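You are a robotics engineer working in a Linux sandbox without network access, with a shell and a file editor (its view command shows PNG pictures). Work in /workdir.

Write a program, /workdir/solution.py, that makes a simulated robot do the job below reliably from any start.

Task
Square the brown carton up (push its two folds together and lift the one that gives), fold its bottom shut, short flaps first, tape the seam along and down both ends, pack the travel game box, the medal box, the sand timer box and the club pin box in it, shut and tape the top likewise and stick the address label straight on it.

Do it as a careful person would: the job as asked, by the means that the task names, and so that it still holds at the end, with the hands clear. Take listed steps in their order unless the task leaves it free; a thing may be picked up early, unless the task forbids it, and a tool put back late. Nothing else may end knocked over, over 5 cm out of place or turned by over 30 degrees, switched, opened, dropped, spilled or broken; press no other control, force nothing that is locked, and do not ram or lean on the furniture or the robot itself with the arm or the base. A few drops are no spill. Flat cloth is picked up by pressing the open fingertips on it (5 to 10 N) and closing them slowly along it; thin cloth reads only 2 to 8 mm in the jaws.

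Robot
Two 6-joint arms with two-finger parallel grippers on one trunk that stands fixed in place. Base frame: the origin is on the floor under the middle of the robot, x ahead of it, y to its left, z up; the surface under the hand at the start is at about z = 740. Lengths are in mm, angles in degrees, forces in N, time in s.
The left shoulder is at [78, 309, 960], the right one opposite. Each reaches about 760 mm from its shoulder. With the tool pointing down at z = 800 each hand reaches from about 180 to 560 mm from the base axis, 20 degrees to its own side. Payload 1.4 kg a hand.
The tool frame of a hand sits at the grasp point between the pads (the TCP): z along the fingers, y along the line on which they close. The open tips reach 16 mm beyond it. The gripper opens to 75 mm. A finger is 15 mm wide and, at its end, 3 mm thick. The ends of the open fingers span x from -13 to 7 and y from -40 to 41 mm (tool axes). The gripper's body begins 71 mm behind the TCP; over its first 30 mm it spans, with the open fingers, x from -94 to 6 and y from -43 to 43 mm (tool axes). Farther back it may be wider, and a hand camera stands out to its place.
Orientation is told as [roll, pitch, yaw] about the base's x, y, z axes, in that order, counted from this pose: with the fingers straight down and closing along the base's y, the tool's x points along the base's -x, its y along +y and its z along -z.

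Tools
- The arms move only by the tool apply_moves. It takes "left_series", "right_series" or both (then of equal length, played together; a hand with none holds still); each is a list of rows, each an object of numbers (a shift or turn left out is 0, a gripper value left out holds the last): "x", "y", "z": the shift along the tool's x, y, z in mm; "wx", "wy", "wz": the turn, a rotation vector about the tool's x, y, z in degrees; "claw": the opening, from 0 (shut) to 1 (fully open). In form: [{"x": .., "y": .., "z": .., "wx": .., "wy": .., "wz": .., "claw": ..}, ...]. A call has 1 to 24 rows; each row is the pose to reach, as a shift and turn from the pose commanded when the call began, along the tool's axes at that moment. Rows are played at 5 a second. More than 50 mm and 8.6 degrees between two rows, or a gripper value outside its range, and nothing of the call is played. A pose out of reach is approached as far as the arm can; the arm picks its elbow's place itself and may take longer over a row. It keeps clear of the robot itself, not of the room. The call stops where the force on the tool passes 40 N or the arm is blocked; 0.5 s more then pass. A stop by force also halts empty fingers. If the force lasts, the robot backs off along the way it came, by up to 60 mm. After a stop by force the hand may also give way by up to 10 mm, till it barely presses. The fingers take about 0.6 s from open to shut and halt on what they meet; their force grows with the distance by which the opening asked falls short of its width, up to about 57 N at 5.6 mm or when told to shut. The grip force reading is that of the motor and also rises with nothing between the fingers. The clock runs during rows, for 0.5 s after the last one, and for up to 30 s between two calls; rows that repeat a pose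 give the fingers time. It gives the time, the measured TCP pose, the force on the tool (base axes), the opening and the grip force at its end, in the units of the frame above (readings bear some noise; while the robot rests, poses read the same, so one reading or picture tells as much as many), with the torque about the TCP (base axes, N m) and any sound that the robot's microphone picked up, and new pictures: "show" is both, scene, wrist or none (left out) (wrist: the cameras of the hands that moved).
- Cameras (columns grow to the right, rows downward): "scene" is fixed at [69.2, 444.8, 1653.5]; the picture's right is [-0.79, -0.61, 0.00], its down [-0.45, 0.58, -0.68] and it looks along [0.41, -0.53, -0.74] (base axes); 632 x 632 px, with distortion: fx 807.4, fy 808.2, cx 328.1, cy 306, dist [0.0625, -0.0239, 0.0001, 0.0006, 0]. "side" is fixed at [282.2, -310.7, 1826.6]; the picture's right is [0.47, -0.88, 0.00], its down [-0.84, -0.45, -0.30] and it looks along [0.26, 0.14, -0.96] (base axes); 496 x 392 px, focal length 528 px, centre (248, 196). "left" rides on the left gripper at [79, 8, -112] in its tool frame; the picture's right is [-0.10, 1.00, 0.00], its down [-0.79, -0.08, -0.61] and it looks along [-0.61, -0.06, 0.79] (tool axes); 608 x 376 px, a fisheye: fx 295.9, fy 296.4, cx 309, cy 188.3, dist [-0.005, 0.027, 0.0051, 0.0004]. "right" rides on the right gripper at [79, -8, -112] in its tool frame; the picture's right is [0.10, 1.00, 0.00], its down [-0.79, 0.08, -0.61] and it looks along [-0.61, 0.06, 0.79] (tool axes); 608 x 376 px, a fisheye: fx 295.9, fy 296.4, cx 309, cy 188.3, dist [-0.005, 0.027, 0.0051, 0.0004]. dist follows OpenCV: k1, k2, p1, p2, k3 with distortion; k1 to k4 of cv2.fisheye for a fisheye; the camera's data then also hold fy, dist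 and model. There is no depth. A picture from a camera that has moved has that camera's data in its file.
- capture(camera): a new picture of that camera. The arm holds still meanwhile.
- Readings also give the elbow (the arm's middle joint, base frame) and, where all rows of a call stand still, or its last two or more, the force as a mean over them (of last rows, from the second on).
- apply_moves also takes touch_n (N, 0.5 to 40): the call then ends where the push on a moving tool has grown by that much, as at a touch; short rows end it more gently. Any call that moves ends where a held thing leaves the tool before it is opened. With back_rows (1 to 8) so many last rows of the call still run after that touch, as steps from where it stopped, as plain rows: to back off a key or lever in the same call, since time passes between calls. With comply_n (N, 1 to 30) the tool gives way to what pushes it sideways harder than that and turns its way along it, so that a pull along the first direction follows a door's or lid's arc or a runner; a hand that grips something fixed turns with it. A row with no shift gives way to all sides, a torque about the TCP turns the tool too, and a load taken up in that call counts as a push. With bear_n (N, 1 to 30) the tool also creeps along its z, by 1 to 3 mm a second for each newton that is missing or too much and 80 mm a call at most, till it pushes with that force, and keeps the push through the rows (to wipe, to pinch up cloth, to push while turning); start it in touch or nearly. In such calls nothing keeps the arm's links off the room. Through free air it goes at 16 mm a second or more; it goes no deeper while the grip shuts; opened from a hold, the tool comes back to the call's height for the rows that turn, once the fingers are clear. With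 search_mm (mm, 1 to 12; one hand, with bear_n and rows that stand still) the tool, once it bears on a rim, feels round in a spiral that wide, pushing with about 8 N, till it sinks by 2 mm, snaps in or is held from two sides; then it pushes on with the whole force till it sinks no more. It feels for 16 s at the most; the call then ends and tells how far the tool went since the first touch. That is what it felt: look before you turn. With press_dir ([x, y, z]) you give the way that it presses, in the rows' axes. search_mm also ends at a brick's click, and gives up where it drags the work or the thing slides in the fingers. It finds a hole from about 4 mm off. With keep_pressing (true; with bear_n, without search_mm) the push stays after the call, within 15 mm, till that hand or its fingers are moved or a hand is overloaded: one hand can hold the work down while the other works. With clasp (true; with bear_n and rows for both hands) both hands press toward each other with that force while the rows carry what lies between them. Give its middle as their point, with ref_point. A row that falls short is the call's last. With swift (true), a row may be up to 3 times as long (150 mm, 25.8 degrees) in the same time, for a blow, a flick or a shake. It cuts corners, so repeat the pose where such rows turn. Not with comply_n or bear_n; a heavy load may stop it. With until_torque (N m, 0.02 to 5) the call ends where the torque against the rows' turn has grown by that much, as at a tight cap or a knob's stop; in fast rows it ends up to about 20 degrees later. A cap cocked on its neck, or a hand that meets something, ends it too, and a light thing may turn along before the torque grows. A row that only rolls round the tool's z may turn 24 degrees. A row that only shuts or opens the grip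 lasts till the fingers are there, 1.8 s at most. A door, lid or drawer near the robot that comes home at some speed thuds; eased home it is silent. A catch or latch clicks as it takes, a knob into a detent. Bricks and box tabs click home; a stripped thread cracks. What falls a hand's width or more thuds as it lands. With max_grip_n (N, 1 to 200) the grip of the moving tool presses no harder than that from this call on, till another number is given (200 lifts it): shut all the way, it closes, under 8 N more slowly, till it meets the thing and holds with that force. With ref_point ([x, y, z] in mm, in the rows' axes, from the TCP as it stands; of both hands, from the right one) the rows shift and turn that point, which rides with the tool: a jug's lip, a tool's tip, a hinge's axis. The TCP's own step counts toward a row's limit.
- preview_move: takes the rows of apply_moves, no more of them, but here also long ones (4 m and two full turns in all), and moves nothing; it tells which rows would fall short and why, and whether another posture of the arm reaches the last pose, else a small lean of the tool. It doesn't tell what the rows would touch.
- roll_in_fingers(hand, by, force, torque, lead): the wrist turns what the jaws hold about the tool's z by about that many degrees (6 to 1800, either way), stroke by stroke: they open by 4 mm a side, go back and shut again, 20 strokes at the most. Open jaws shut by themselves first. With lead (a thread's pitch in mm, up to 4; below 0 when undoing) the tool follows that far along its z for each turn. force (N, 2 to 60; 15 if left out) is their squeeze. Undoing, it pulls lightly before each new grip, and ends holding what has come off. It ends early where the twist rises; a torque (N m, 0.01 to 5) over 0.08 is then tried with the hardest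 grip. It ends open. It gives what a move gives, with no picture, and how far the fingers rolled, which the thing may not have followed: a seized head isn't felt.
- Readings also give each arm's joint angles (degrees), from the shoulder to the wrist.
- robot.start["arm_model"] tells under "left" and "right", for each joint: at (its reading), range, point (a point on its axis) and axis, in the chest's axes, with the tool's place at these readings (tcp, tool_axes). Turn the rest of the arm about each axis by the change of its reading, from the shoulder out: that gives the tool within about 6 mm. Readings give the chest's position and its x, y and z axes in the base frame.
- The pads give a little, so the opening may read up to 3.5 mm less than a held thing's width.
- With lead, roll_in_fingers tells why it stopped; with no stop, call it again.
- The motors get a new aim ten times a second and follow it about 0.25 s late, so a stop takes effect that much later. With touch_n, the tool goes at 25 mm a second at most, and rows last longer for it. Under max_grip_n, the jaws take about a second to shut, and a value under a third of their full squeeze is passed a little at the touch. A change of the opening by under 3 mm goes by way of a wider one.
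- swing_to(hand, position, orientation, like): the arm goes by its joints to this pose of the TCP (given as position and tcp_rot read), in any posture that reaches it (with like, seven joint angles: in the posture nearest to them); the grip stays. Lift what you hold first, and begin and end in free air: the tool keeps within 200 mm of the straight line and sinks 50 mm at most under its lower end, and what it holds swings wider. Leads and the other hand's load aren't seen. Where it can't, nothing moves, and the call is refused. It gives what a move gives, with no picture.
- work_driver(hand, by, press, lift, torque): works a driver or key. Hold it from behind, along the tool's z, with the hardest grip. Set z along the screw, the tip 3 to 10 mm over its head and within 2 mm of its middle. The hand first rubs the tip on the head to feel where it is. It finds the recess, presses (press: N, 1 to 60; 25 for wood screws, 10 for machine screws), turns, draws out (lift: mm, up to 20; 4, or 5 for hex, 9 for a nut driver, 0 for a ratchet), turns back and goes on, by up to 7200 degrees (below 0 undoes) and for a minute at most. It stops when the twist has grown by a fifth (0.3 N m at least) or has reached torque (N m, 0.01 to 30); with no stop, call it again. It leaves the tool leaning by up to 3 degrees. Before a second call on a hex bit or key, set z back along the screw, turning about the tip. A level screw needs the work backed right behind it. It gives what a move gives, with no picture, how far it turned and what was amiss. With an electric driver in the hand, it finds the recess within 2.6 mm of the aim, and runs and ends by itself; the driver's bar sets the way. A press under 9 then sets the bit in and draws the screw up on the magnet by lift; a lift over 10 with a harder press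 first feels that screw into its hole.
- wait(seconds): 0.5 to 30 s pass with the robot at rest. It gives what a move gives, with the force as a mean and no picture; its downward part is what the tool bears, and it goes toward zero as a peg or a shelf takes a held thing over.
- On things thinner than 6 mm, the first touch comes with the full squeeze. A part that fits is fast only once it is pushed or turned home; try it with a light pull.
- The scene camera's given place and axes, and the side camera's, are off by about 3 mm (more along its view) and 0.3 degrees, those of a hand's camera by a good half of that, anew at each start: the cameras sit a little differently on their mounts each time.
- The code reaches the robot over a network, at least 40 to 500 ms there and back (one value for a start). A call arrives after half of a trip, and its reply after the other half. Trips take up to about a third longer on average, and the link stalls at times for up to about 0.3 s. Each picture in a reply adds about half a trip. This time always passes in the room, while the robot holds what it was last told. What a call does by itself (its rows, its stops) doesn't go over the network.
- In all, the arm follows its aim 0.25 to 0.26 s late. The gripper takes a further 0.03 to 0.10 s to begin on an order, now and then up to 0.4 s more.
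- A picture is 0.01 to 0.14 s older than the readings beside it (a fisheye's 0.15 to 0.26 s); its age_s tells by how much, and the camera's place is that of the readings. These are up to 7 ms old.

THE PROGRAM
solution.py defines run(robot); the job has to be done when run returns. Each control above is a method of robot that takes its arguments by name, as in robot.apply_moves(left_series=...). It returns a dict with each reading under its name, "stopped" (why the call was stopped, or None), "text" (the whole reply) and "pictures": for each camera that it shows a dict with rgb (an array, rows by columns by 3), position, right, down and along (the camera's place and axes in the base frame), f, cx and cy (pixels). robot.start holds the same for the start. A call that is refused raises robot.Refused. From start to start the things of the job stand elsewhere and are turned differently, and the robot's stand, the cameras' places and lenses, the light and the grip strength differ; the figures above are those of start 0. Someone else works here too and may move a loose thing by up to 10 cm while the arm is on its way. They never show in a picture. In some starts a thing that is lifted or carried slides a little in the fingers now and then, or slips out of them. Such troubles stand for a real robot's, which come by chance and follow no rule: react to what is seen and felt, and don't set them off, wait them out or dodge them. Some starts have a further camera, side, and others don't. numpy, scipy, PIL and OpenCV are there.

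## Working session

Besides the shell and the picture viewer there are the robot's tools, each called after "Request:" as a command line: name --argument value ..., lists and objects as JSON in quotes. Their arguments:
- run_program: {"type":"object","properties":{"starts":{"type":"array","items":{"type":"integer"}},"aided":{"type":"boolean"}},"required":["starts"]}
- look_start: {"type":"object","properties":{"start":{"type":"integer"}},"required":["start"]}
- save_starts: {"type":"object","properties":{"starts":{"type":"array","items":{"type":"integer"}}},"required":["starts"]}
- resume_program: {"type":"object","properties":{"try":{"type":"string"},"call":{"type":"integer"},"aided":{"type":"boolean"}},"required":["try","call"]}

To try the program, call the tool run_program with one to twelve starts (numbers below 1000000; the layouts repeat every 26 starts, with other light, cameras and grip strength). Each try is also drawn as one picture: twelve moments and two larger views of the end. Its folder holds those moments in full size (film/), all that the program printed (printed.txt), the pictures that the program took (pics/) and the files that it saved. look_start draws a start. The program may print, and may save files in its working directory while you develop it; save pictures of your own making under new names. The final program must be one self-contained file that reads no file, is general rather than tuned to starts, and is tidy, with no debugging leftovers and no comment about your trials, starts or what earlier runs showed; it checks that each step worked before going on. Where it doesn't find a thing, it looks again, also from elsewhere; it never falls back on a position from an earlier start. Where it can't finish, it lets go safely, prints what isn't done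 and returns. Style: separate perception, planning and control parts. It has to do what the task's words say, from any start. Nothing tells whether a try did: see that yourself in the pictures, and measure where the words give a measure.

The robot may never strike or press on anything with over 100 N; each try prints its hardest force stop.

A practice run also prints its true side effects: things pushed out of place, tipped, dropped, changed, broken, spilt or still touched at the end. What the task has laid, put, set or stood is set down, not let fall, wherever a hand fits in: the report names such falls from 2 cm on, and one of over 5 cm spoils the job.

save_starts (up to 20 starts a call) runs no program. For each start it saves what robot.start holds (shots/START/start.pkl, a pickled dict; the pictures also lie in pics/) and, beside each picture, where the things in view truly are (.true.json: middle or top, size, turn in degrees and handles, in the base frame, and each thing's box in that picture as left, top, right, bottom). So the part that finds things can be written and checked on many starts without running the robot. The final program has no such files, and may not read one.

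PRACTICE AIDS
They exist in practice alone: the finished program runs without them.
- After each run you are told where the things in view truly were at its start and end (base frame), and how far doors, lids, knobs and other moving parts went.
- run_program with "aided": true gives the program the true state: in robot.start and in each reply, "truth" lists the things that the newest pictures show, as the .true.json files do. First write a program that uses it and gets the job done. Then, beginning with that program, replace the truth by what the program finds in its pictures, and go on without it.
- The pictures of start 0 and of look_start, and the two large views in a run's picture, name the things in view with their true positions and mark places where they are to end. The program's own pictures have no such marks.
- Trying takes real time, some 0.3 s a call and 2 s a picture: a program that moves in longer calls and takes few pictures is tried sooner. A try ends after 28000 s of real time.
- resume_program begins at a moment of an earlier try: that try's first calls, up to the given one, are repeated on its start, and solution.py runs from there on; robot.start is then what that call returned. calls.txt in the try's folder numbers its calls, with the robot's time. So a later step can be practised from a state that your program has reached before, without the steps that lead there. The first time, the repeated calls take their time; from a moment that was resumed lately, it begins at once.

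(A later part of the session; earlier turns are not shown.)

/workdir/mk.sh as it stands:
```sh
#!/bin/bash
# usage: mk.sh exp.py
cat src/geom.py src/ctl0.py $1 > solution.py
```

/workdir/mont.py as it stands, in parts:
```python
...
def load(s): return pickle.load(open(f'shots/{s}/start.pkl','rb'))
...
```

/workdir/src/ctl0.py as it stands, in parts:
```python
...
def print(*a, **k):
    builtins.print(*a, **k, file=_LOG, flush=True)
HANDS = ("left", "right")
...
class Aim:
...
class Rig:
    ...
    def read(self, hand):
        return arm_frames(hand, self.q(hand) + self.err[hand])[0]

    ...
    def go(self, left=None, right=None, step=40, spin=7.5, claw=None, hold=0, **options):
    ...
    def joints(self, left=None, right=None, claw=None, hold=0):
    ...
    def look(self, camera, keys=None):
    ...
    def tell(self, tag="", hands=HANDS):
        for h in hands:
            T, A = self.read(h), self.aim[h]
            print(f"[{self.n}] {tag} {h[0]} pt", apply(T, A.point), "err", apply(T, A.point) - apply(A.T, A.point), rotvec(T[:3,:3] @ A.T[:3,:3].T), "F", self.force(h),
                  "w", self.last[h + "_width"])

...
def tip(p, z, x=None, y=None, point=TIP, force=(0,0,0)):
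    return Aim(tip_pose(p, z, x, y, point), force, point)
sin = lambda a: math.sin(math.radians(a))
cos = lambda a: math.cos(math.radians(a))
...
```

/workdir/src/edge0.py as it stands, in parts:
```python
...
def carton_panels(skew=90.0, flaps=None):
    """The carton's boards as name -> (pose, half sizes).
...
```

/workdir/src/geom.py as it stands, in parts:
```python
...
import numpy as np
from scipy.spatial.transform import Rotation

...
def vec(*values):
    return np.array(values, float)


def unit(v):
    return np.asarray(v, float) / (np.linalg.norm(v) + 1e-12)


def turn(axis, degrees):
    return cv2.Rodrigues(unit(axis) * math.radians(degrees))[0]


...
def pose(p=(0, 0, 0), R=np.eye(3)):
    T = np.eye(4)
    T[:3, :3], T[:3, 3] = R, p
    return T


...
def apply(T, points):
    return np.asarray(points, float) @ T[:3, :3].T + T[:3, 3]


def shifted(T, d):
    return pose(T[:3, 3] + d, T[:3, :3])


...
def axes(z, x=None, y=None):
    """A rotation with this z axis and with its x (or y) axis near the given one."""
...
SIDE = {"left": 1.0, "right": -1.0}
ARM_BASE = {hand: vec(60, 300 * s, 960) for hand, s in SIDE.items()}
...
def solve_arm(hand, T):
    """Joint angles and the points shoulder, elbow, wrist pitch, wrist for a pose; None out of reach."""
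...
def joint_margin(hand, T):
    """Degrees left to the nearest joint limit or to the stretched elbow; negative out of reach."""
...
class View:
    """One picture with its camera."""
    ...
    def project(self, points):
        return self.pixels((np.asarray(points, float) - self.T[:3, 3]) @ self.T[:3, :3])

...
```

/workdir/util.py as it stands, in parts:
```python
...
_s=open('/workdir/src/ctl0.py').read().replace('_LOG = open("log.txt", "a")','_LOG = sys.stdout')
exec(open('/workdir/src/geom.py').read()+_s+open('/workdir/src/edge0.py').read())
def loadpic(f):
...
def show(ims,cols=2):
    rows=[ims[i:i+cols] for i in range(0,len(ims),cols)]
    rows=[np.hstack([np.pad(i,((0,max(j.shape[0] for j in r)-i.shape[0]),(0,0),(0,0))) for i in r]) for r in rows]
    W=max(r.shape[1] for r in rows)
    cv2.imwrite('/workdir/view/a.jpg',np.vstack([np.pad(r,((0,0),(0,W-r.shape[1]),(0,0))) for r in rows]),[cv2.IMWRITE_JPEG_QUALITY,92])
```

```bash
cd /workdir; ls runs/021_start19 runs/021_start19/pics runs/021_start19/film | head -120; cat exp/e7.py; cat exp/e10.py
```

```text
runs/021_start19:
calls.txt
film
film.png
log.txt
pics
printed.txt
solution.py
states.pkl
v019_side.pkl
v021_side.pkl
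v023_side.pkl
v026_side.pkl
v028_side.pkl
v030_side.pkl
v032_side.pkl
v034_side.pkl
v036_side.pkl
v038_side.pkl
v040_side.pkl
v042_side.pkl
v044_side.pkl

runs/021_start19/film:
00_26s.png
01_32s.png
02_32s.png
03_37s.png
04_46s.png
05_52s.png
06_52s.png
07_62s.png
08_67s.png
09_73s.png
10_73s.png
11_77s.png

runs/021_start19/pics:
023_side.json
023_side.png
025_side.json
025_side.png
028_side.json
028_side.png
030_side.json
030_side.png
034_side.json
034_side.png
037_side.json
037_side.png
039_side.json
039_side.png
042_side.json
042_side.png
044_side.json
044_side.png
047_side.json
047_side.png
050_side.json
050_side.png
052_side.json
052_side.png
055_side.json
055_side.png
057_side.json
057_side.png
def run(robot):
    g = Rig(robot)
    G=pose([414,-586,769],turn(Z,10))
    H=grasp(30,-55,gz=-3)
    g.joints(right=shifted(G@H,130*Z),claw={"right":0.7})
    g.go(right=shifted(G@H,50*Z)); g.look("right",["gun"])
    g.go(right=G@H,step=15,hold=2); g.tell("at",["right"]); g.look("right",["gun"])
    g.grip("right",0); g.tell("shut",["right"]); g.look("side",["gun"])
    g.go(right=shifted(G@H,100*Z),step=15,hold=3); g.tell("up",["right"]); g.look("side",["gun"]); g.look("right",["gun"])
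    print(solve_arm("right",g.cmd["right"])[0]-g.q("right"))
    g.go(right=shifted(G@H,200*Z))
    g.joints(right=gun((450,-300),90,0,860,20)@H, left=viewpoint("left",(480,0,880),(450,-300,900))[1],hold=3); g.tell("use",["right"])
    print(solve_arm("right",g.cmd["right"])[0]-g.q("right"))
    print(g.read("right")@inv(H))
    g.look("side",["gun"]); g.look("scene",["gun"]); g.look("left",["gun"]); g.look("right",["gun"])
    print([t for t in g.seen["truth"] if "gun" in t["name"]])
def run(robot):
    g = Rig(robot,state=(17,19))
    H=grasp(30,-55,gz=-3)
    g.load["right"]=(4.2,apply(inv(H),[20,0,0]))
    P=apply(inv(H),ROLLER)
    A=lambda x,y,z,lean,f=(0,0,0),psi=90: Aim(gun((x,y),psi,0,z,lean)@H,f,P)
    L=lambda z,f=0: tip([300,-110,z],[0.3,-0.5,-0.8],x=[-1,0,0],force=(0,0,-f))
    def test(x,y,lean,psi=90,n=60,z=764):
        d=level(psi)*n
        g.go(right=A(x,y,800,lean,psi=psi),step=30)
        g.go(right=[A(x,y,z+2,lean,psi=psi),A(x,y,z,lean,(0,0,-10),psi)],step=8,hold=3); g.tell("press",["right"])
        g.go(right=A(x+d[0],y+d[1],z,lean,(0,0,-10),psi),step=8); g.tell("roll",["right"])
        g.go(right=A(x+d[0],y+d[1],800,lean,psi=psi),step=8); g.tell("lift",["right"]); g.look("scene",["gun"]); g.look("side")
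    test(500,-420,30)
    test(440,-560,30,z=752)
    g.go(left=shifted(g.aim["left"].T,[0,150,150]))
    test(400,-200,20,120,z=761)
    print([t for t in g.seen["truth"] if "tape" in t["name"]])
```

```bash
cd /workdir; ls runs/021_start19/*.png runs/021_start19/*.jpg; cat runs/021_start19/printed.txt | tail -30
```

```text
runs/021_start19/film.pngls: cannot access 'runs/021_start19/*.jpg': No such file or directory
```

View /workdir/runs/021_start19/film.png

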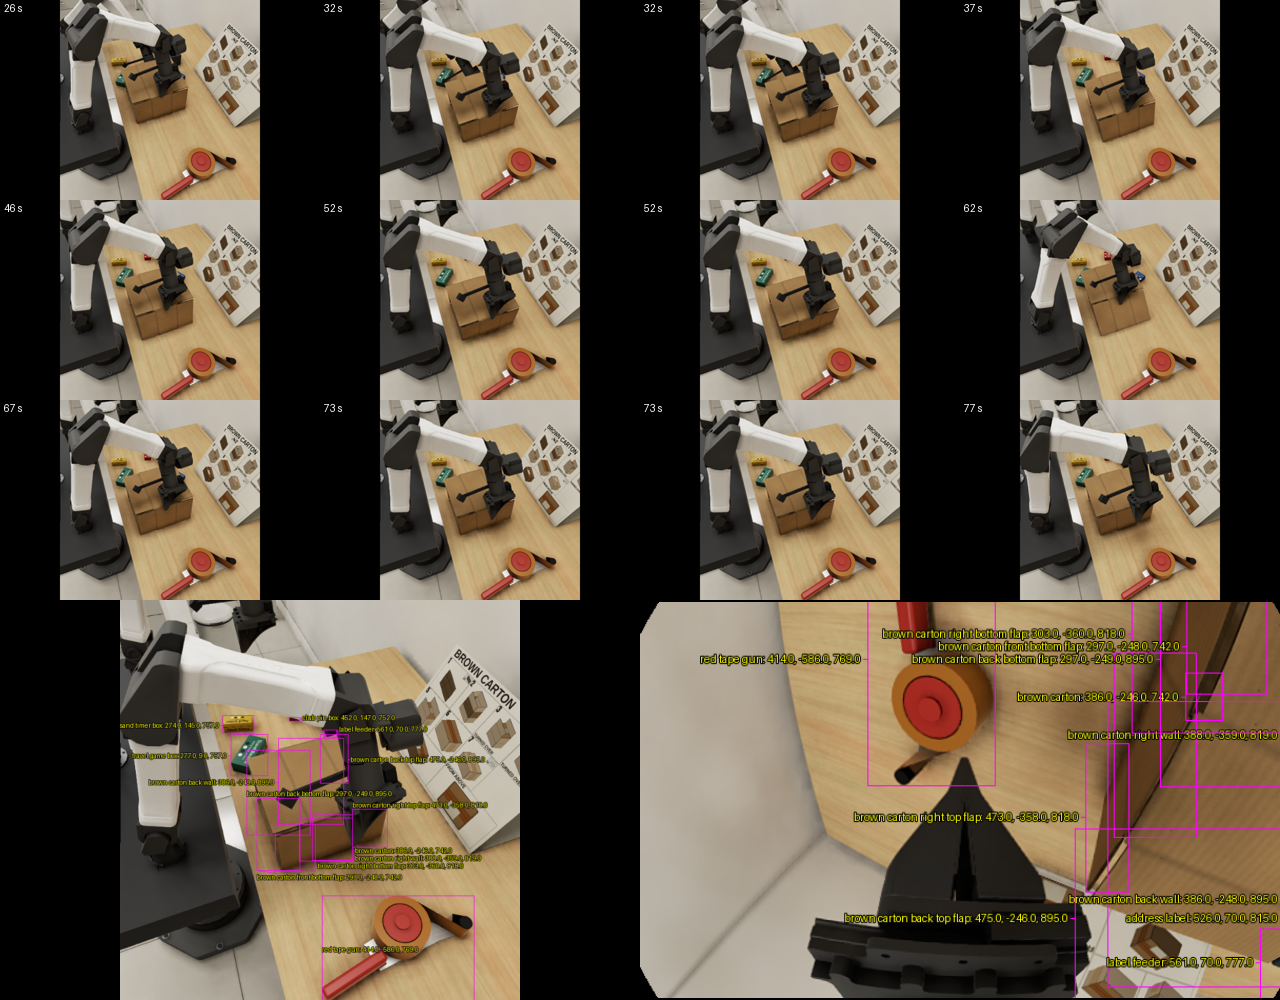

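```bash
cd /workdir; cat runs/021_start19/calls.txt | tail -8; tail -12 runs/021_start19/log.txt; cat fit1.py; cat fit0.py
```

```text
37 66.8 s apply_moves
38 67.0 s capture
39 70.4 s apply_moves
40 70.7 s capture
41 72.7 s apply_moves
42 73.0 s capture
43 76.0 s apply_moves
44 76.2 s capture
[27] back r pt [ 383.7 -356.7  885.9] err [-1.3  0.5 -5.5] [ 0.4  0.6 -0.3] F [0.  0.7 0.7] w 0.0
  [28] T: c@[385, -274, 742] yaw -89 tilt 0 z[740, 743]; left wall=103.2; right wall=103.2
  [30] T: c@[385, -274, 742] yaw -89 tilt 0 z[740, 743]; right wall=82.9
  [32] T: c@[385, -274, 742] yaw -89 tilt 0 z[740, 743]; right wall=82.8
  [34] T: c@[385, -273, 742] yaw -89 tilt 0 z[740, 743]; left wall=97.9; right wall=97.9
[35] top r pt [ 383.  -277.8  828.1] err [ -2.  -11.7   6.6] [-2.3  0.9  0.1] F [ 0.4  2.2 -5.1] w 0.0
  [36] T: c@[386, -252, 742] yaw -89 tilt 0 z[740, 743]; left wall=135.0; right wall=135.0
[37] back r pt [ 383.  -355.2  885.6] err [-2.   1.9 -5.8] [ 0.3  0.8 -0.1] F [0.1 0.6 0.6] w 0.0
  [38] T: c@[386, -246, 742] yaw -89 tilt 0 z[740, 743]; left wall=94.1; right wall=94.2
  [40] T: c@[386, -246, 742] yaw -89 tilt 0 z[740, 743]; left wall=89.4; right wall=89.4
  [42] T: c@[386, -246, 742] yaw -89 tilt 0 z[740, 743]; left wall=89.4; right wall=89.4
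  [44] T: c@[386, -246, 742] yaw -89 tilt 0 z[740, 743]; right wall=89.4
from fit0 import *
def torques(hand,q):
    T,p,a=arm_frames(hand,q)
    com=[(1,1.2,(p[1]+p[2])/2),(2,1.0,(p[2]*.4+p[3]*.6)),(3,.45,p[4]),(4,.4,apply(T,[-44,0,-140])),(5,.55,apply(T,[-35,0,-85]))]
    t=np.zeros(6)
    for k,m,c in com:
        for j in range(k+1): t[j]+=np.cross(c-p[j],[0,0,-9.81*m])@a[j]/1000
    return t
def measure(v,img,m,B,rad):
    P,D,I=samples(B,v.position)
    uv=v.project(P);t=v.project(P+D)-uv;t/=np.linalg.norm(t,axis=1,keepdims=True);n=t[:,::-1]*[1,-1]
    ok=v.inside(uv,4);ok[ok]=m[uv[ok,1].astype(int),uv[ok,0].astype(int)]==0
    P,uv,n,t=P[ok],uv[ok],n[ok],t[ok]
    s=np.arange(-rad-1,rad+1.1,0.5);prof=0
    for a in (-1.5,0,1.5):
        q=(uv[:,None]+n[:,None]*s[None,:,None]+a*t[:,None]).astype(np.float32)
        prof=prof+cv2.remap(img,q[...,0],q[...,1],cv2.INTER_LINEAR,borderMode=cv2.BORDER_REPLICATE)/3
    g=np.linalg.norm(prof[:,4:]-prof[:,:-4],axis=2);s=s[2:-2]
    g[cv2.remap(m,q[...,0],q[...,1],cv2.INTER_NEAREST)[:,2:-2]>0]=0
    peak=(g>=np.roll(g,1,1))&(g>np.roll(g,-1,1))&(g>0.06);peak[:,[0,-1]]=False
    sc=peak*np.minimum(g,0.2)*np.exp(-0.5*(s/rad*1.5)**2)
    k=sc.argmax(1);good=sc.max(1)>0;k=np.clip(k,1,len(s)-2);r=np.arange(len(k))
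    off=s[k]+0.25*(g[r,k-1]-g[r,k+1])/np.minimum(g[r,k-1]-2*g[r,k]+g[r,k+1],-1e-6)
    return P[good],uv[good],n[good],off[good],len(P)
def joint_fit(data,B,hand,radii,x0=None,free=0.0,extra=True):
    V=[View(d['pic']) for d in data];Q=[solve_arm(hand,d['read'])[0] for d in data]
    Cs=[inv(arm_frames(hand,q)[0])@v.T for q,v in zip(Q,V)];tq=[torques(hand,q) for q in Q]
    I=[cv2.GaussianBlur(np.log(v.rgb.astype(np.float32)+20),(0,0),1.0) for v in V];M=[handmask(v) for v in V]
    N=24;x=np.zeros(N+6*len(V))
    if x0 is not None: x[:len(x0)]=x0
    sig=np.concatenate([[3]*6,[.01,.5,.5,2,2,2],[.01,.01,.01,.01,1,1],[1.5]*3+[.15]*3,[free+1e-4]*6*len(V)])
    if not extra: sig[6:18]=1e-4
    def cam(i,x): return arm_frames(hand,Q[i]+x[:6]+x[6:12]*tq[i]+x[12:18]*np.tanh(tq[i]/.05)+x[N+6*i:N+6*i+6])[0]@Cs[i]@pose(x[18:21],from_rotvec(x[21:24]))
    for rad in radii:
        Js=[];rs=[];tot=0
        for i,v in enumerate(V):
            v.T=cam(i,x);P,uv,n,off,k=measure(v,I[i],M[i],B,rad);tot+=k
            J=np.zeros((len(P),len(x)))
            for j in [*range(N),*range(N+6*i,N+6*i+6)]:
                y=x.copy();y[j]+=.01;v.T=cam(i,y);J[:,j]=((v.project(P)-uv)*n).sum(1)/.01
            Js.append(J);rs.append(off)
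        J=np.vstack(Js);r=np.concatenate(rs);d=np.zeros(len(x))
        for c in (rad,rad/2,rad/3,rad/4,rad/4):
            w=0.1/(1+((r-J@d)/c)**2)**2
            H=J.T@(J*w[:,None])+np.diag(sig**-2.);d=np.linalg.solve(H,J.T@(w*r)-x/sig**2)
        x+=d
    for i,v in enumerate(V):v.T=cam(i,x)
    print('inl',(np.abs(r-J@d)<1).sum()/tot,'off',x[:6],'comp',x[6:12],'lash',x[12:18],'cam',x[18:24]);print('  sd',np.sqrt(np.diag(np.linalg.inv(H)))[:24])
    return x,V
if __name__=='__main__':
    D=pickle.load(open('runs/008_start19/ba.pkl','rb'));B=world(D['truth'])
    data=[d for d in D['data'] if d['hand']=='left']
    x,V=joint_fit(data,B,'left',(30,30,24,20,16,12,10,6,4,3,3),extra=False)
    x,V=joint_fit(data,B,'left',(10,6,4,3,3),x)
    x,V=joint_fit(data,B,'left',(6,4,4,3,3,3),x,free=.2)
    print(x[24:].reshape(-1,6))
    ims=[overlay(v,B) for v in V]
    cv2.imwrite('view/a.jpg',np.vstack([np.hstack(ims[0:2]),np.hstack([ims[4],ims[6]])]))
import sys;sys.path.insert(0,'src')
exec(open('src/geom.py').read()+open('src/edge0.py').read())
import pickle,json,glob
np.set_printoptions(precision=2,suppress=True,linewidth=170)
def loadpic(f):
    d=json.load(open(f[:-4]+'.json'));d['rgb']=cv2.imread(f)[:,:,::-1].copy();return d
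def world(T0):
    c=T0['c'];C=pose([*c['centre'][:2],743.5],turn(Z,c['yaw']))
    B=[(C@T,h) for T,h in carton_panels(2.0).values()]
    for n,t in T0.items():
        if 'box' in n or 'feeder' in n: B.append((pose(t['centre'],turn(Z,t['yaw'])),vec(*t['size'])/2))
    return B
def samples(B,eye,step=6):
    P=[];D=[];I=[]
    for i,(T,h) in enumerate(B):
        p,d=box_edges(T,h,eye,step);P.append(apply(T,p));D.append(d@T[:3,:3].T);I+=[i]*len(p)
    P=np.vstack(P);D=np.vstack(D);I=np.array(I)
    ok=~hidden(B,eye,P)
    # drop hinges between coplanar boards
    for i,(T,h) in enumerate(B[:12]):
        q=apply(inv(T),P); ok&=~((I!=i)&np.all(np.abs(q)<h+[0.3,0.3,0.3],axis=1))
    return P[ok],D[ok],I[ok]
def handmask(v):
    g=cv2.morphologyEx((v.rgb.max(2)<70).astype(np.uint8),cv2.MORPH_OPEN,np.ones((3,3)))
    n,lab=cv2.connectedComponents(g); m=(lab==lab[370,304]).astype(np.uint8);return cv2.dilate(m,np.ones((9,9)))
def fit(v,B,radii=(24,16,10,6,4,3,3)):
    img=cv2.GaussianBlur(np.log(v.rgb.astype(np.float32)+20),(0,0),1.0);m=handmask(v)
    for rad in radii:
        P,D,I=samples(B,v.position)
        uv=v.project(P);t=v.project(P+D)-uv;t/=np.linalg.norm(t,axis=1,keepdims=True);n=t[:,::-1]*[1,-1]
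        ok=v.inside(uv,4);ok[ok]=m[uv[ok,1].astype(int),uv[ok,0].astype(int)]==0
        P,uv,n,t=P[ok],uv[ok],n[ok],t[ok]
        s=np.arange(-rad-1,rad+1.1,0.5)
        prof=0
        for a in (-1.5,0,1.5):
            q=(uv[:,None]+n[:,None]*s[None,:,None]+a*t[:,None]).astype(np.float32)
            prof=prof+cv2.remap(img,q[...,0],q[...,1],cv2.INTER_LINEAR,borderMode=cv2.BORDER_REPLICATE)/3
        g=np.linalg.norm(prof[:,4:]-prof[:,:-4],axis=2);s=s[2:-2]
        g[cv2.remap(m,q[...,0],q[...,1],cv2.INTER_NEAREST)[:,2:-2]>0]=0
        peak=(g>=np.roll(g,1,1))&(g>np.roll(g,-1,1))&(g>0.06);peak[:,[0,-1]]=False
        sc=peak*np.minimum(g,0.2)*np.exp(-0.5*(s/rad*1.5)**2)
        k=sc.argmax(1);good=sc.max(1)>0;k=np.clip(k,1,len(s)-2);r=np.arange(len(k))
        off=s[k]+0.25*(g[r,k-1]-g[r,k+1])/np.minimum(g[r,k-1]-2*g[r,k]+g[r,k+1],-1e-6)
        J=np.zeros((len(P),6));T0=v.T
        def mv(x): return pose(T0[:3,3]+x[:3],from_rotvec(x[3:])@T0[:3,:3])
        for i in range(6):
            v.T=mv(np.eye(6)[i]*.01);J[:,i]=((v.project(P)-uv)*n).sum(1)/.01
        x=np.zeros(6)
        for c in (rad,rad/2,rad/3,rad/4,rad/4):
            w=good/(1+((off-J@x)/c)**2)**2
            H=J.T@(J*w[:,None]);x=np.linalg.solve(H+np.diag([1e-2]*3+[.3]*3)*rad,J.T@(w*off))
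        v.T=mv(x)
    return (np.abs(off-J@x)[good]<1).sum()/len(P),len(P),H
def overlay(v,B):
    im=v.rgb[:,:,::-1].copy();im=cv2.resize(im,None,fx=1.5,fy=1.5,interpolation=cv2.INTER_CUBIC)
    for u in (v.project(samples(B,v.position)[0])+.5)*1.5-.5: cv2.circle(im,(int(u[0]*8),int(u[1]*8)),6,(0,0,255),-1,cv2.LINE_AA,3)
    return im
if __name__=='__main__':
    D=pickle.load(open('runs/008_start19/ba.pkl','rb'));B=world(D['truth']);ims=[]
    for d in D['data']:
        v=View(d['pic']);T0=v.T;v.T=d['true'];s,n,H=fit(v,B);d['true']=v.T;d['H']=H
        print(d['hand'][0],np.delete(d['q'],2).round(0),v.T[:3,3]-T0[:3,3],rotvec(v.T[:3,:3]@T0[:3,:3].T),round(s,2),n);ims.append(overlay(v,B))
    cv2.imwrite('view/a.jpg',np.vstack([np.hstack(ims[0:2]),np.hstack([ims[4],ims[6]])]))
    pickle.dump(D,open('runs/008_start19/fit.pkl','wb'))
```

```bash
cd /workdir; cat t9.py; python3 t9.py; python3 - <<'E'
import json,glob
for s in range(26):
    T={}
    for f in glob.glob(f'shots/{s}/pics/*.true.json'):
        for t in json.load(open(f))['things']: T[t['name']]=t
    o=[]
    for k,n in (('brown carton','C'),('label feeder','F'),('travel game box','g'),('medal box','m'),('sand timer box','s'),('club pin box','p'),('red tape gun','G')):
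        if k in T: o.append(f"{n}({T[k]['centre'][0]:.0f},{T[k]['centre'][1]:.0f},{T[k]['yaw']:.0f})")
    print(s,' '.join(o), 'side' if glob.glob(f'shots/{s}/pics/*side.png') else '')
E
```

```text
from util import *
ims=[]
for s in range(26):
    S=pickle.load(open(f'shots/{s}/start.pkl','rb'))
    v=View(S['pictures']['side']);w=View(S['pictures']['scene'])
    sc=0.27
    ys=np.arange(380,-760,-1/sc);xs=np.arange(860,150,-1/sc)
    Yg,Xg=np.meshgrid(ys,xs);P=np.stack([Xg,Yg,Xg*0+745],-1)
    uv=v.project(P).astype(np.float32);im=cv2.remap(v.rgb[:,:,::-1].copy(),uv[...,0],uv[...,1],cv2.INTER_LINEAR)
    u2=w.project(P).astype(np.float32);i2=cv2.remap(w.rgb[:,:,::-1].copy(),u2[...,0],u2[...,1],cv2.INTER_LINEAR)
    m=~v.inside(uv);im[m]=i2[m]
    px=lambda p:(int((380-p[1])*sc),int((860-p[0])*sc))
    T={}
    for c in ('scene','side','left','right'):
        T.update({t['name']:t for t in json.load(open(f'shots/{s}/pics/000_{c}.true.json'))['things']})
    for n,t in T.items():
        if 'box' in n or 'feeder' in n or n=='brown carton':
            c=vec(*t['centre']);sz=vec(*t['size'])
            if n=='brown carton': c=c+75*level(t['yaw']);sz=vec(370,250,0)
            cs=apply(pose(c,turn(Z,t['yaw'])),np.array([[1,1,0],[1,-1,0],[-1,-1,0],[-1,1,0]])*sz/2)
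            cv2.polylines(im,[np.array([px(p) for p in cs])],True,(255,0,0),1)
    cv2.circle(im,px((60,300)),int(650*sc),(0,160,0));cv2.circle(im,px((60,-300)),int(500*sc),(0,0,200))
    cv2.putText(im,str(s),(3,15),0,.5,(0,0,255),2);ims.append(im)
show(ims,5)
0 C(536,-223,-92) g(557,184,-33) m(729,-43,168) s(401,115,119) p(562,51,130) side
1 C(360,-188,-89) g(500,101,-171) m(473,218,-105) s(291,223,99) p(322,82,-174) side
2 C(382,-167,-88) g(379,27,-18) m(262,83,-108) s(281,183,102) p(408,209,37) side
3 C(455,-114,-91) g(476,76,94) m(374,46,-87) s(500,250,-27) p(374,148,-85) side
4 C(421,-206,-9) g(501,105,-81) m(407,8,-93) s(375,100,-91) p(328,-12,-16) side
5 C(509,-113,-78) g(551,203,91) m(464,95,-61) s(533,319,4) p(369,214,-44) side
6 C(459,-178,-101) g(531,16,-95) m(450,52,-78) s(372,162,75) p(537,144,99) side
7 C(408,-119,-88) g(480,95,79) m(358,73,84) s(367,286,18) p(350,208,-100) side
8 C(396,-76,-50) g(483,118,23) m(525,246,132) s(353,319,139) p(285,226,174) side
9 C(535,-185,-90) g(584,148,73) m(542,43,-10) s(426,167,-89) p(405,-28,-140) side
10 C(470,-261,-74) g(527,-18,-80) m(678,-156,-158) s(355,165,-100) p(404,36,-37) side
11 C(485,-135,-90) g(506,54,152) m(658,-40,-140) s(354,153,-110) p(526,227,-94) side
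12 C(421,-206,-75) g(465,37,-105) m(557,198,-170) s(412,163,-64) p(350,-14,-39) side
13 C(490,-229,-101) g(415,-30,-149) m(535,20,107) s(400,150,-129) p(293,-10,-94) side
14 C(435,-135,-90) g(530,232,179) m(467,23,122) s(414,152,-31) p(294,83,-119) side
15 C(472,-214,-86) g(585,-20,167) m(698,-82,-157) s(432,-21,49) p(422,196,91) side
16 C(391,-177,-79) g(465,44,-99) m(434,210,133) s(391,41,86) p(306,90,20) side
17 C(479,-260,-77) g(538,-31,-86) m(439,6,-177) s(490,120,35) p(371,-101,2) G(504,-619,23) side
18 C(509,-246,-73) F(590,18,-77) g(467,-25,-80) m(383,-106,-8) s(366,21,56) p(426,141,-32) side
19 C(385,-185,-90) F(561,70,-90) g(277,9,-129) m(562,-93,-63) s(274,145,165) p(452,147,-104) side
20 F(665,112,-93) g(509,54,-117) m(363,6,-92) s(468,196,33) p(365,96,31) side
21 C(413,-236,-83) g(451,80,-75) m(383,-56,-71) s(330,70,-37) p(302,-48,-82) side
22 C(372,-212,-49) F(590,101,-102) g(446,70,-97) m(318,102,91) s(431,244,8) p(319,0,170) side
23 C(448,-217,-21) g(519,80,-95) m(400,9,-128) s(513,303,62) p(398,109,-1) G(500,-486,6) side
24 C(451,-108,-102) g(534,97,-93) m(440,73,121) s(399,254,-26) p(534,317,9) side
25 C(489,-159,-70) g(454,104,-75) m(372,259,-18) s(314,122,-166) p(611,44,-176) side
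```

View /workdir/view/a.jpg

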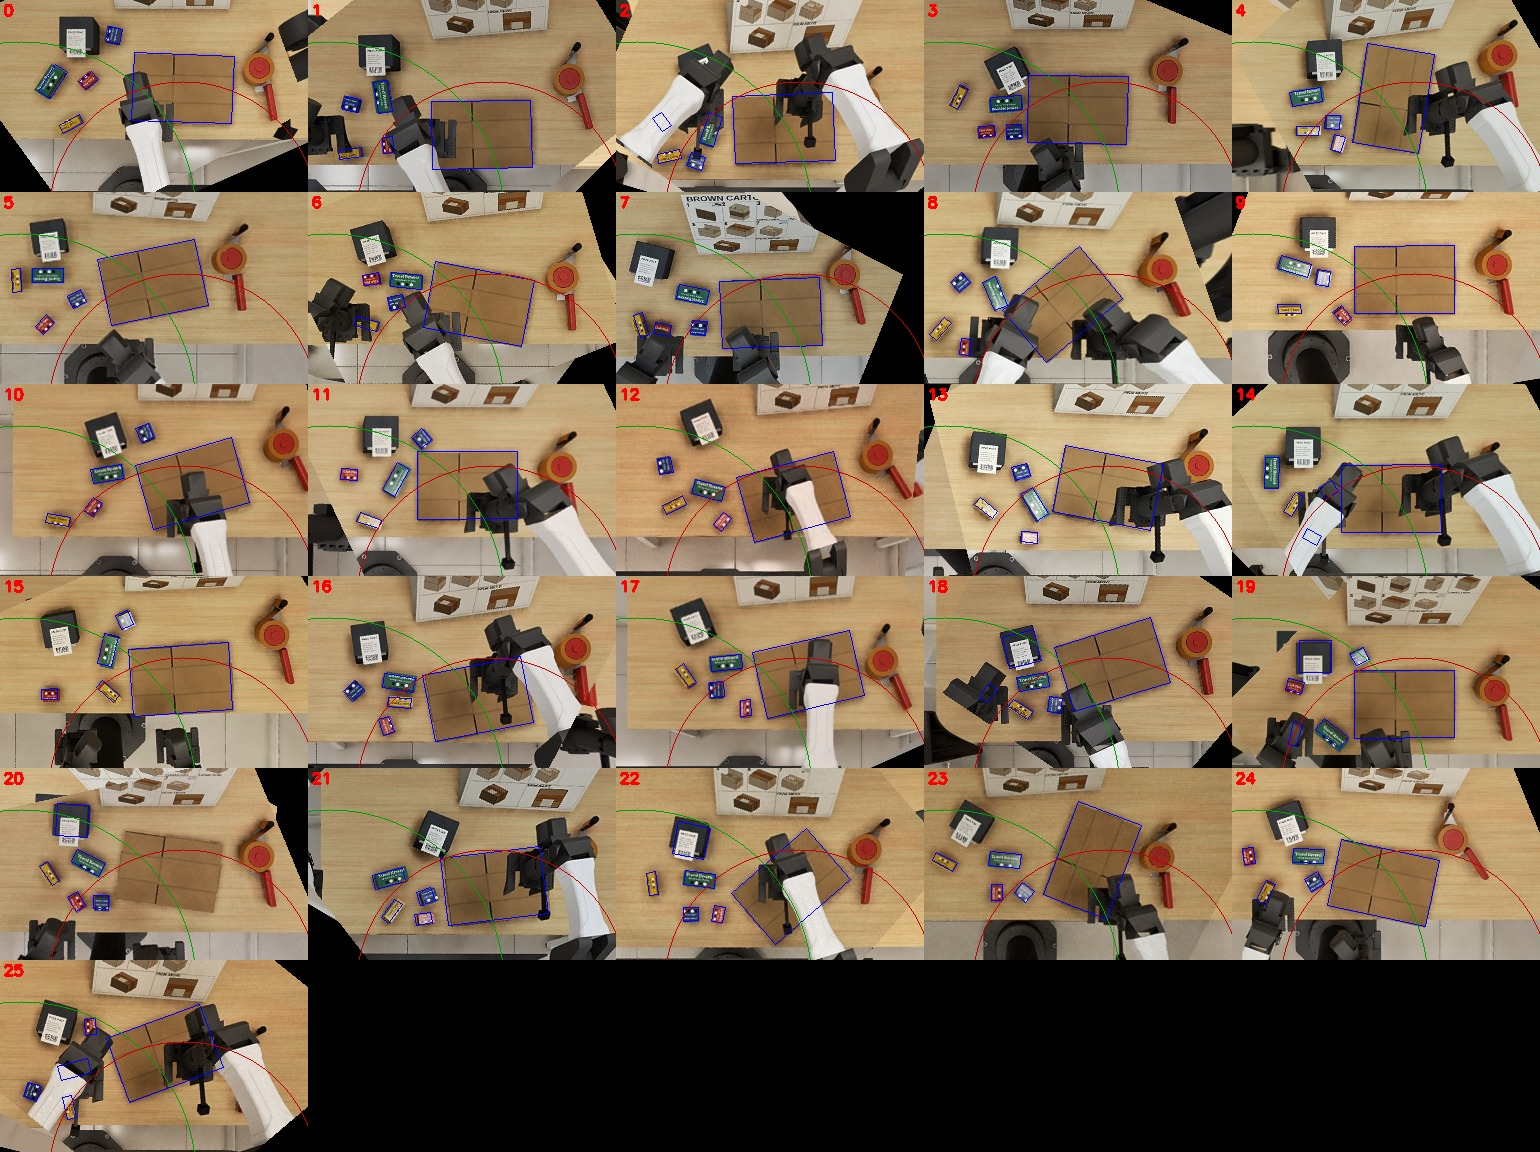

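```bash
cd /workdir; cat > src/body.py <<'E'

# ----------------------------------------------------------------------------
# The robot's own shape, as balls (x, y, z, radius)
# ----------------------------------------------------------------------------
def _line(a, b, radius, step):
    n = max(1, math.ceil(np.linalg.norm(np.subtract(b, a)) / step))
    return np.column_stack([np.linspace(a, b, n + 1), np.full(n + 1, radius)])


def _finger():
    """A finger that closes toward -y and whose pad lies in y = 0."""
    profile = [(17, -7, 4, 3), (8, -14, 4.5, 5.5), (0, -20, 5, 8), (-12, -31, 5.5, 11.5), (-25, -42, 6, 15),
               (-35, -56, 7, 18), (-45, -70, 7.5, 21), (-54, -94, 8, 24)]
    return np.vstack([_line((x0, y, z), (x1, y, z), 0, 14) for z, x0, x1, thick in profile for y in (0, thick)])


FINGER = _finger()
PALM = np.vstack([_line((x, -33, -76), (x, 33, -76), 12, 16) for x in (-83, -63, -43, -23, -3)]
                 + [_line((-44, 0, -112), (-44, 0, -185), 30, 18), _line((-10, 0, -120), (70, 0, -120), 7, 12)])
RAILS = np.array([[x, 0, -68, 8] for x in (-86, -65, -43, -21, 0)], float)


def hand_balls(hand, opening):
    """The hand in its tool frame; the fingers come first."""
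    flip = vec(1, -1, 1, 1)
    finger, rail = FINGER + [0, opening / 2, 0, 0], RAILS + [0, max(35.0, opening / 2 + 16), 0, 0]
    return np.vstack([finger, finger * flip, rail, rail * flip, PALM, [[85, 8 * SIDE[hand], -117, 17]]])


def arm_balls(hand, joints):
    """The arm in the base frame, from the points that solve_arm gives."""
    shoulder, elbow, pitch, wrist = joints
    link = unit(wrist - pitch)
    out = unit((shoulder - ARM_BASE[hand]) * [1, 1, 0])
    over = (link @ out) * Z - link[2] * out
    fore = unit(pitch - elbow)
    crook = elbow + 60 * ((fore @ out) * Z - fore[2] * out)
    parts = [(shoulder, elbow, 42, 6), (crook, pitch, 38, 8), (wrist + 40 * over, wrist + 75 * over, 34, 2),
             (pitch, pitch + 50 * over + 40 * link, 36, 3)]
    return np.vstack([np.column_stack([np.linspace(a, b, n), np.full(n, r)]) for a, b, r, n in parts])


def placed(T, balls):
    return np.column_stack([apply(T, balls[:, :3]), balls[:, 3]])


def box_distance(balls, T, half):
    d = np.abs((balls[:, :3] - T[:3, 3]) @ T[:3, :3]) - half
    return np.linalg.norm(np.maximum(d, 0), axis=1) + np.minimum(d.max(1), 0) - balls[:, 3]


def ball_distance(a, b):
    return (cdist(a[:, :3], b[:, :3]) - a[:, 3:] - b[:, 3]).min()
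E
sed -i 's/^from scipy.spatial.transform import Rotation/from scipy.spatial.distance import cdist\nfrom scipy.spatial.transform import Rotation/' src/geom.py
sed -i 's#cat src/geom.py src/ctl0.py#cat src/geom.py src/body.py src/edge0.py src/ctl0.py#' mk.sh
sed -i "s#open('/workdir/src/geom.py').read()+_s#open('/workdir/src/geom.py').read()+open('/workdir/src/body.py').read()+_s#" util.py
cat > t10.py <<'E'
from util import *
# overlay body model on pictures
import sys
ims=[]
for f in ['runs/021_start19/v026_side.pkl','runs/021_start19/v019_side.pkl']+sorted(glob.glob('runs/016_start19/v*_scene.pkl'))[:1]+sorted(glob.glob('runs/016_start19/v*_left.pkl'))[:1]:
    T,H,pic,tr=pickle.load(open(f,'rb'));v=View(pic);v.T=T
    im=cv2.resize(v.rgb[:,:,::-1].copy(),None,fx=1.4,fy=1.4)
    for h in HANDS:
        if 'left.pkl' in f and h=='left': continue
        B=np.vstack([placed(H[h],hand_balls(h,0 if '021' in f else 20)),arm_balls(h,solve_arm(h,H[h])[1])])
        for b in B:
            u=v.project(b[:3])*1.4;r=b[3]*v.focal[0]/np.linalg.norm(b[:3]-v.position)*1.4
            cv2.circle(im,(int(u[0]),int(u[1])),max(1,int(r)),(0,255,0),1)
    ims.append(im)
show(ims,2)
E
python3 t10.py
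```

```text
(no output)
```

View /workdir/view/a.jpg

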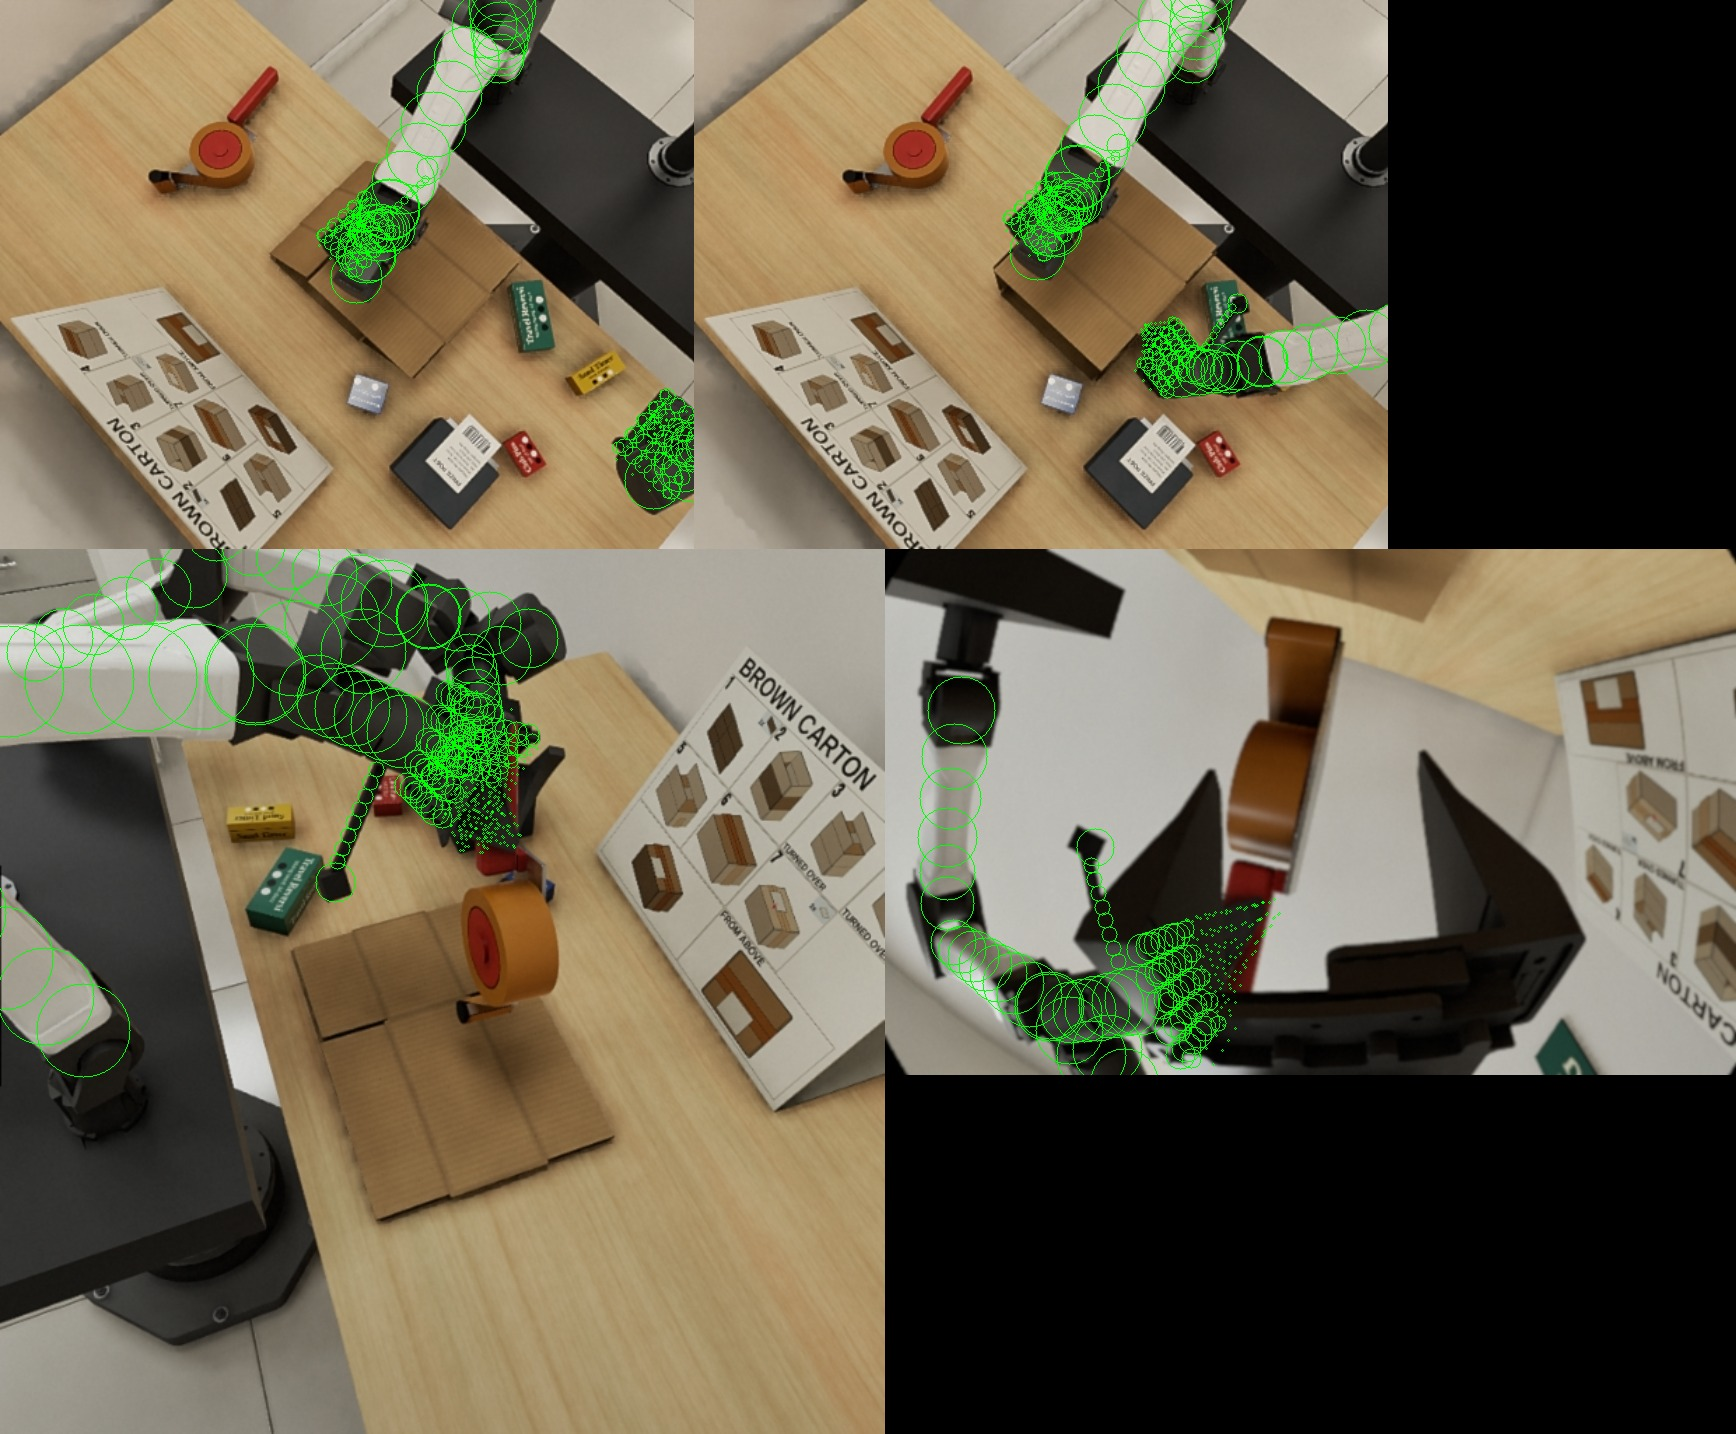

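```bash
cd /workdir; cat > src/x1.py <<'E'
def Kpose(x,y,yaw,phi,lift=0):
    """carton centre frame; phi 0 lying (bottom toward robot), 90 bottom up, 180 lying, 270 upright"""
    return pose([x,y,lift],turn(Z,yaw)@turn(X,-phi))
def Kboxes(K,flaps=None,skew=90):
    return [(K@pose([0,0,-75])@T,h) for T,h in carton_panels(skew,flaps).values()]
def two_tip(K,beta,a,at=(0,0),side=-1,f=0,off=0):
    u=K[:3,:3]@vec(0,cos(beta),sin(beta)); n=-side*K[:3,0]
    z=cos(a)*n+sin(a)*np.cross(n,u)
    R=axes(z,y=u)
    pt=vec(-1.5+5.5*np.clip((R[:,0]@n)*6,-1,1),0,16.5)
    return tip(apply(K,[side*(113.5+off),*at]),z,y=u,point=pt,force=n*f)
def clear(hand,T,opening,boxes,skip=True):
    s=solve_arm(hand,T)
    if s is None: return -99
    H=hand_balls(hand,opening)
    if skip: H=H[H[:,2]<-10]
    B=np.vstack([placed(T,H),arm_balls(hand,s[1])])
    return min([(B[:,2]-B[:,3]).min()-740]+[box_distance(B,*b).min()*2 for b in boxes])
E
cat > t11.py <<'E'
from util import *
exec(open('src/x1.py').read())
for (x,y,yaw) in [(385,-150,-90),(400,-80,-90),(430,-50,-90),(400,-100,-70)]:
  print(x,y,yaw)
  for b in range(-180,180,15):
    out=[]
    for z in (812,870):
        K=Kpose(x,y,yaw,0,z)
        best=[]
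        for a in range(-45,46,5):
            T=two_tip(K,b,a).T
            best.append((min(joint_margin('left',T),clear('left',T,60,[(K,vec(113.5,125,78.5))])),a))
        ok=[a for m,a in best if m>12]
        out.append(f"{max(best)[0]:4.0f} {(min(ok),max(ok)) if ok else '-'}")
    if '(' in ''.join(out): print('   ',b,out)
E
python3 t11.py
```

```text
385 -150 -90
    -75 ['  11 -', '  13 (-5, -5)']
    -60 ['  13 (-30, -10)', '  17 (-30, -5)']
    -45 ['  19 (-35, -20)', '  19 (-35, -5)']
    -30 ['  25 (-35, -20)', '  25 (-35, -5)']
    -15 ['  27 (-40, -20)', '  29 (-40, -5)']
    0 ['  28 (-40, -20)', '  32 (-40, -5)']
    15 ['  31 (-40, -20)', '  37 (-40, -5)']
    30 ['  31 (-35, -20)', '  37 (-35, -10)']
    45 ['  22 (-35, -25)', '  31 (-35, -10)']
    60 ['   7 -', '  17 (-35, -25)']
400 -80 -90
    -135 ['  12 -', '  12 (35, 35)']
    -120 ['   7 -', '  17 (15, 45)']
    -45 ['  19 (-35, -25)', '  18 (-30, -25)']
    -30 ['  24 (-35, -20)', '  24 (-35, -15)']
    -15 ['  25 (-40, -20)', '  25 (-40, -10)']
    0 ['  28 (-40, -20)', '  29 (-40, -5)']
    15 ['  31 (-40, -20)', '  31 (-40, -5)']
    30 ['  31 (-35, -20)', '  33 (-35, -5)']
    45 ['  22 (-35, -20)', '  28 (-35, -10)']
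    60 ['   2 -', '  16 (-35, -25)']
430 -50 -90
    -180 ['  13 (35, 45)', '  13 (35, 45)']
    -165 ['  13 (35, 45)', '  13 (30, 45)']
    -150 ['  15 (40, 45)', '  15 (20, 45)']
    -135 ['  16 (40, 45)', '  17 (15, 45)']
    -120 ['  13 (45, 45)', '  20 (10, 45)']
    -105 ['   2 -', '  12 (10, 10)']
    -45 ['  16 (-25, -20)', '  13 (-20, -20)']
    -30 ['  24 (-35, -20)', '  24 (-35, -20)']
    -15 ['  25 (-40, -20)', '  25 (-40, -15)']
    0 ['  26 (-40, -20)', '  26 (-40, -15)']
    15 ['  30 (-40, -20)', '  30 (-40, -10)']
    30 ['  31 (-35, -20)', '  31 (-35, -10)']
    45 ['  27 (-35, -10)', '  31 (-35, -10)']
    60 ['   7 -', '  21 (-35, -10)']
    135 ['   8 -', '  13 (25, 25)']
    150 ['  15 (40, 45)', '  15 (30, 45)']
    165 ['  13 (35, 45)', '  13 (35, 45)']
400 -100 -70
    -75 ['  13 (-25, -25)', '  18 (-25, -20)']
    -60 ['  22 (-35, -20)', '  22 (-35, -15)']
    -45 ['  27 (-35, -20)', '  28 (-35, -15)']
    -30 ['  28 (-35, -20)', '  35 (-35, -10)']
    -15 ['  27 (-40, -20)', '  32 (-40, -10)']
    0 ['  28 (-40, -20)', '  31 (-40, -10)']
    15 ['  25 (-40, -20)', '  26 (-40, -15)']
    30 ['  22 (-35, -25)', '  24 (-35, -15)']
    45 ['  16 (-35, -35)', '  20 (-35, -25)']
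    60 ['  -1 -', '  16 (-35, -35)']
```

```bash
cd /workdir; sed -i 's#src/ctl0.py \$1#src/ctl0.py src/x1.py $1#' mk.sh; cat > exp/e12.py <<'E'
def run(robot):
    g = Rig(robot, state=(21,44))
    KEY=["wall","flap"]
    def L(K,f=0,off=0): return two_tip(K,45,-28,f=f,off=off)
    def R(K,f=0,off=0):
        n=-K[:3,0]
        return tip(apply(K,[113.5+off,0,0]),n*0.62+vec(0.55,0,-0.55),x=[-1,0,0],point=vec(0,0,17),force=n*f)
    K0=Kpose(386,-246,-89,0,818.5)
    up=lambda a,d:Aim(shifted(a.T,d*Z),a.force,a.point)
    g.joints(left=up(L(K0,0,60),100).T,right=up(R(K0,0,60),110).T,claw={"left":0.8,"right":0})
    g.go(left=L(K0,0,25),right=R(K0,0,25),hold=1); g.tell("pre")
    g.go(left=L(K0,0,2),right=R(K0,0,2),step=8); 
    g.go(left=L(K0,5),right=R(K0,5),step=5,hold=2); g.tell("clasp"); g.look("side",KEY)
    Ks=[Kpose(386,-246,-89,0,850),Kpose(386,-150,-90,0,900)]
    g.go(left=[L(K,5) for K in Ks],right=[R(K,5) for K in Ks],step=15,hold=1); g.tell("lift"); g.look("side",KEY)
    Ks=[Kpose(386,-150,-90,p,900) for p in range(6,91,6)]
    g.go(left=[L(K,5) for K in Ks],right=[R(K,5) for K in Ks],step=15,hold=1); g.tell("turn"); g.look("side",KEY); g.look("scene",KEY)
    K=Kpose(386,-150,-90,90,863)
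    g.go(left=L(K,5),right=R(K,5),step=8,hold=1); g.tell("down"); g.look("side",KEY)
    g.go(left=[L(K,0),L(K,0,30)],right=[R(K,0),R(K,0,30)],step=8); g.look("side",KEY); g.look("scene",KEY)
    print([t for t in g.seen["truth"] if "carton" in t["name"]])
E
./mk.sh exp/e12.py
```

```text
(no output)
```

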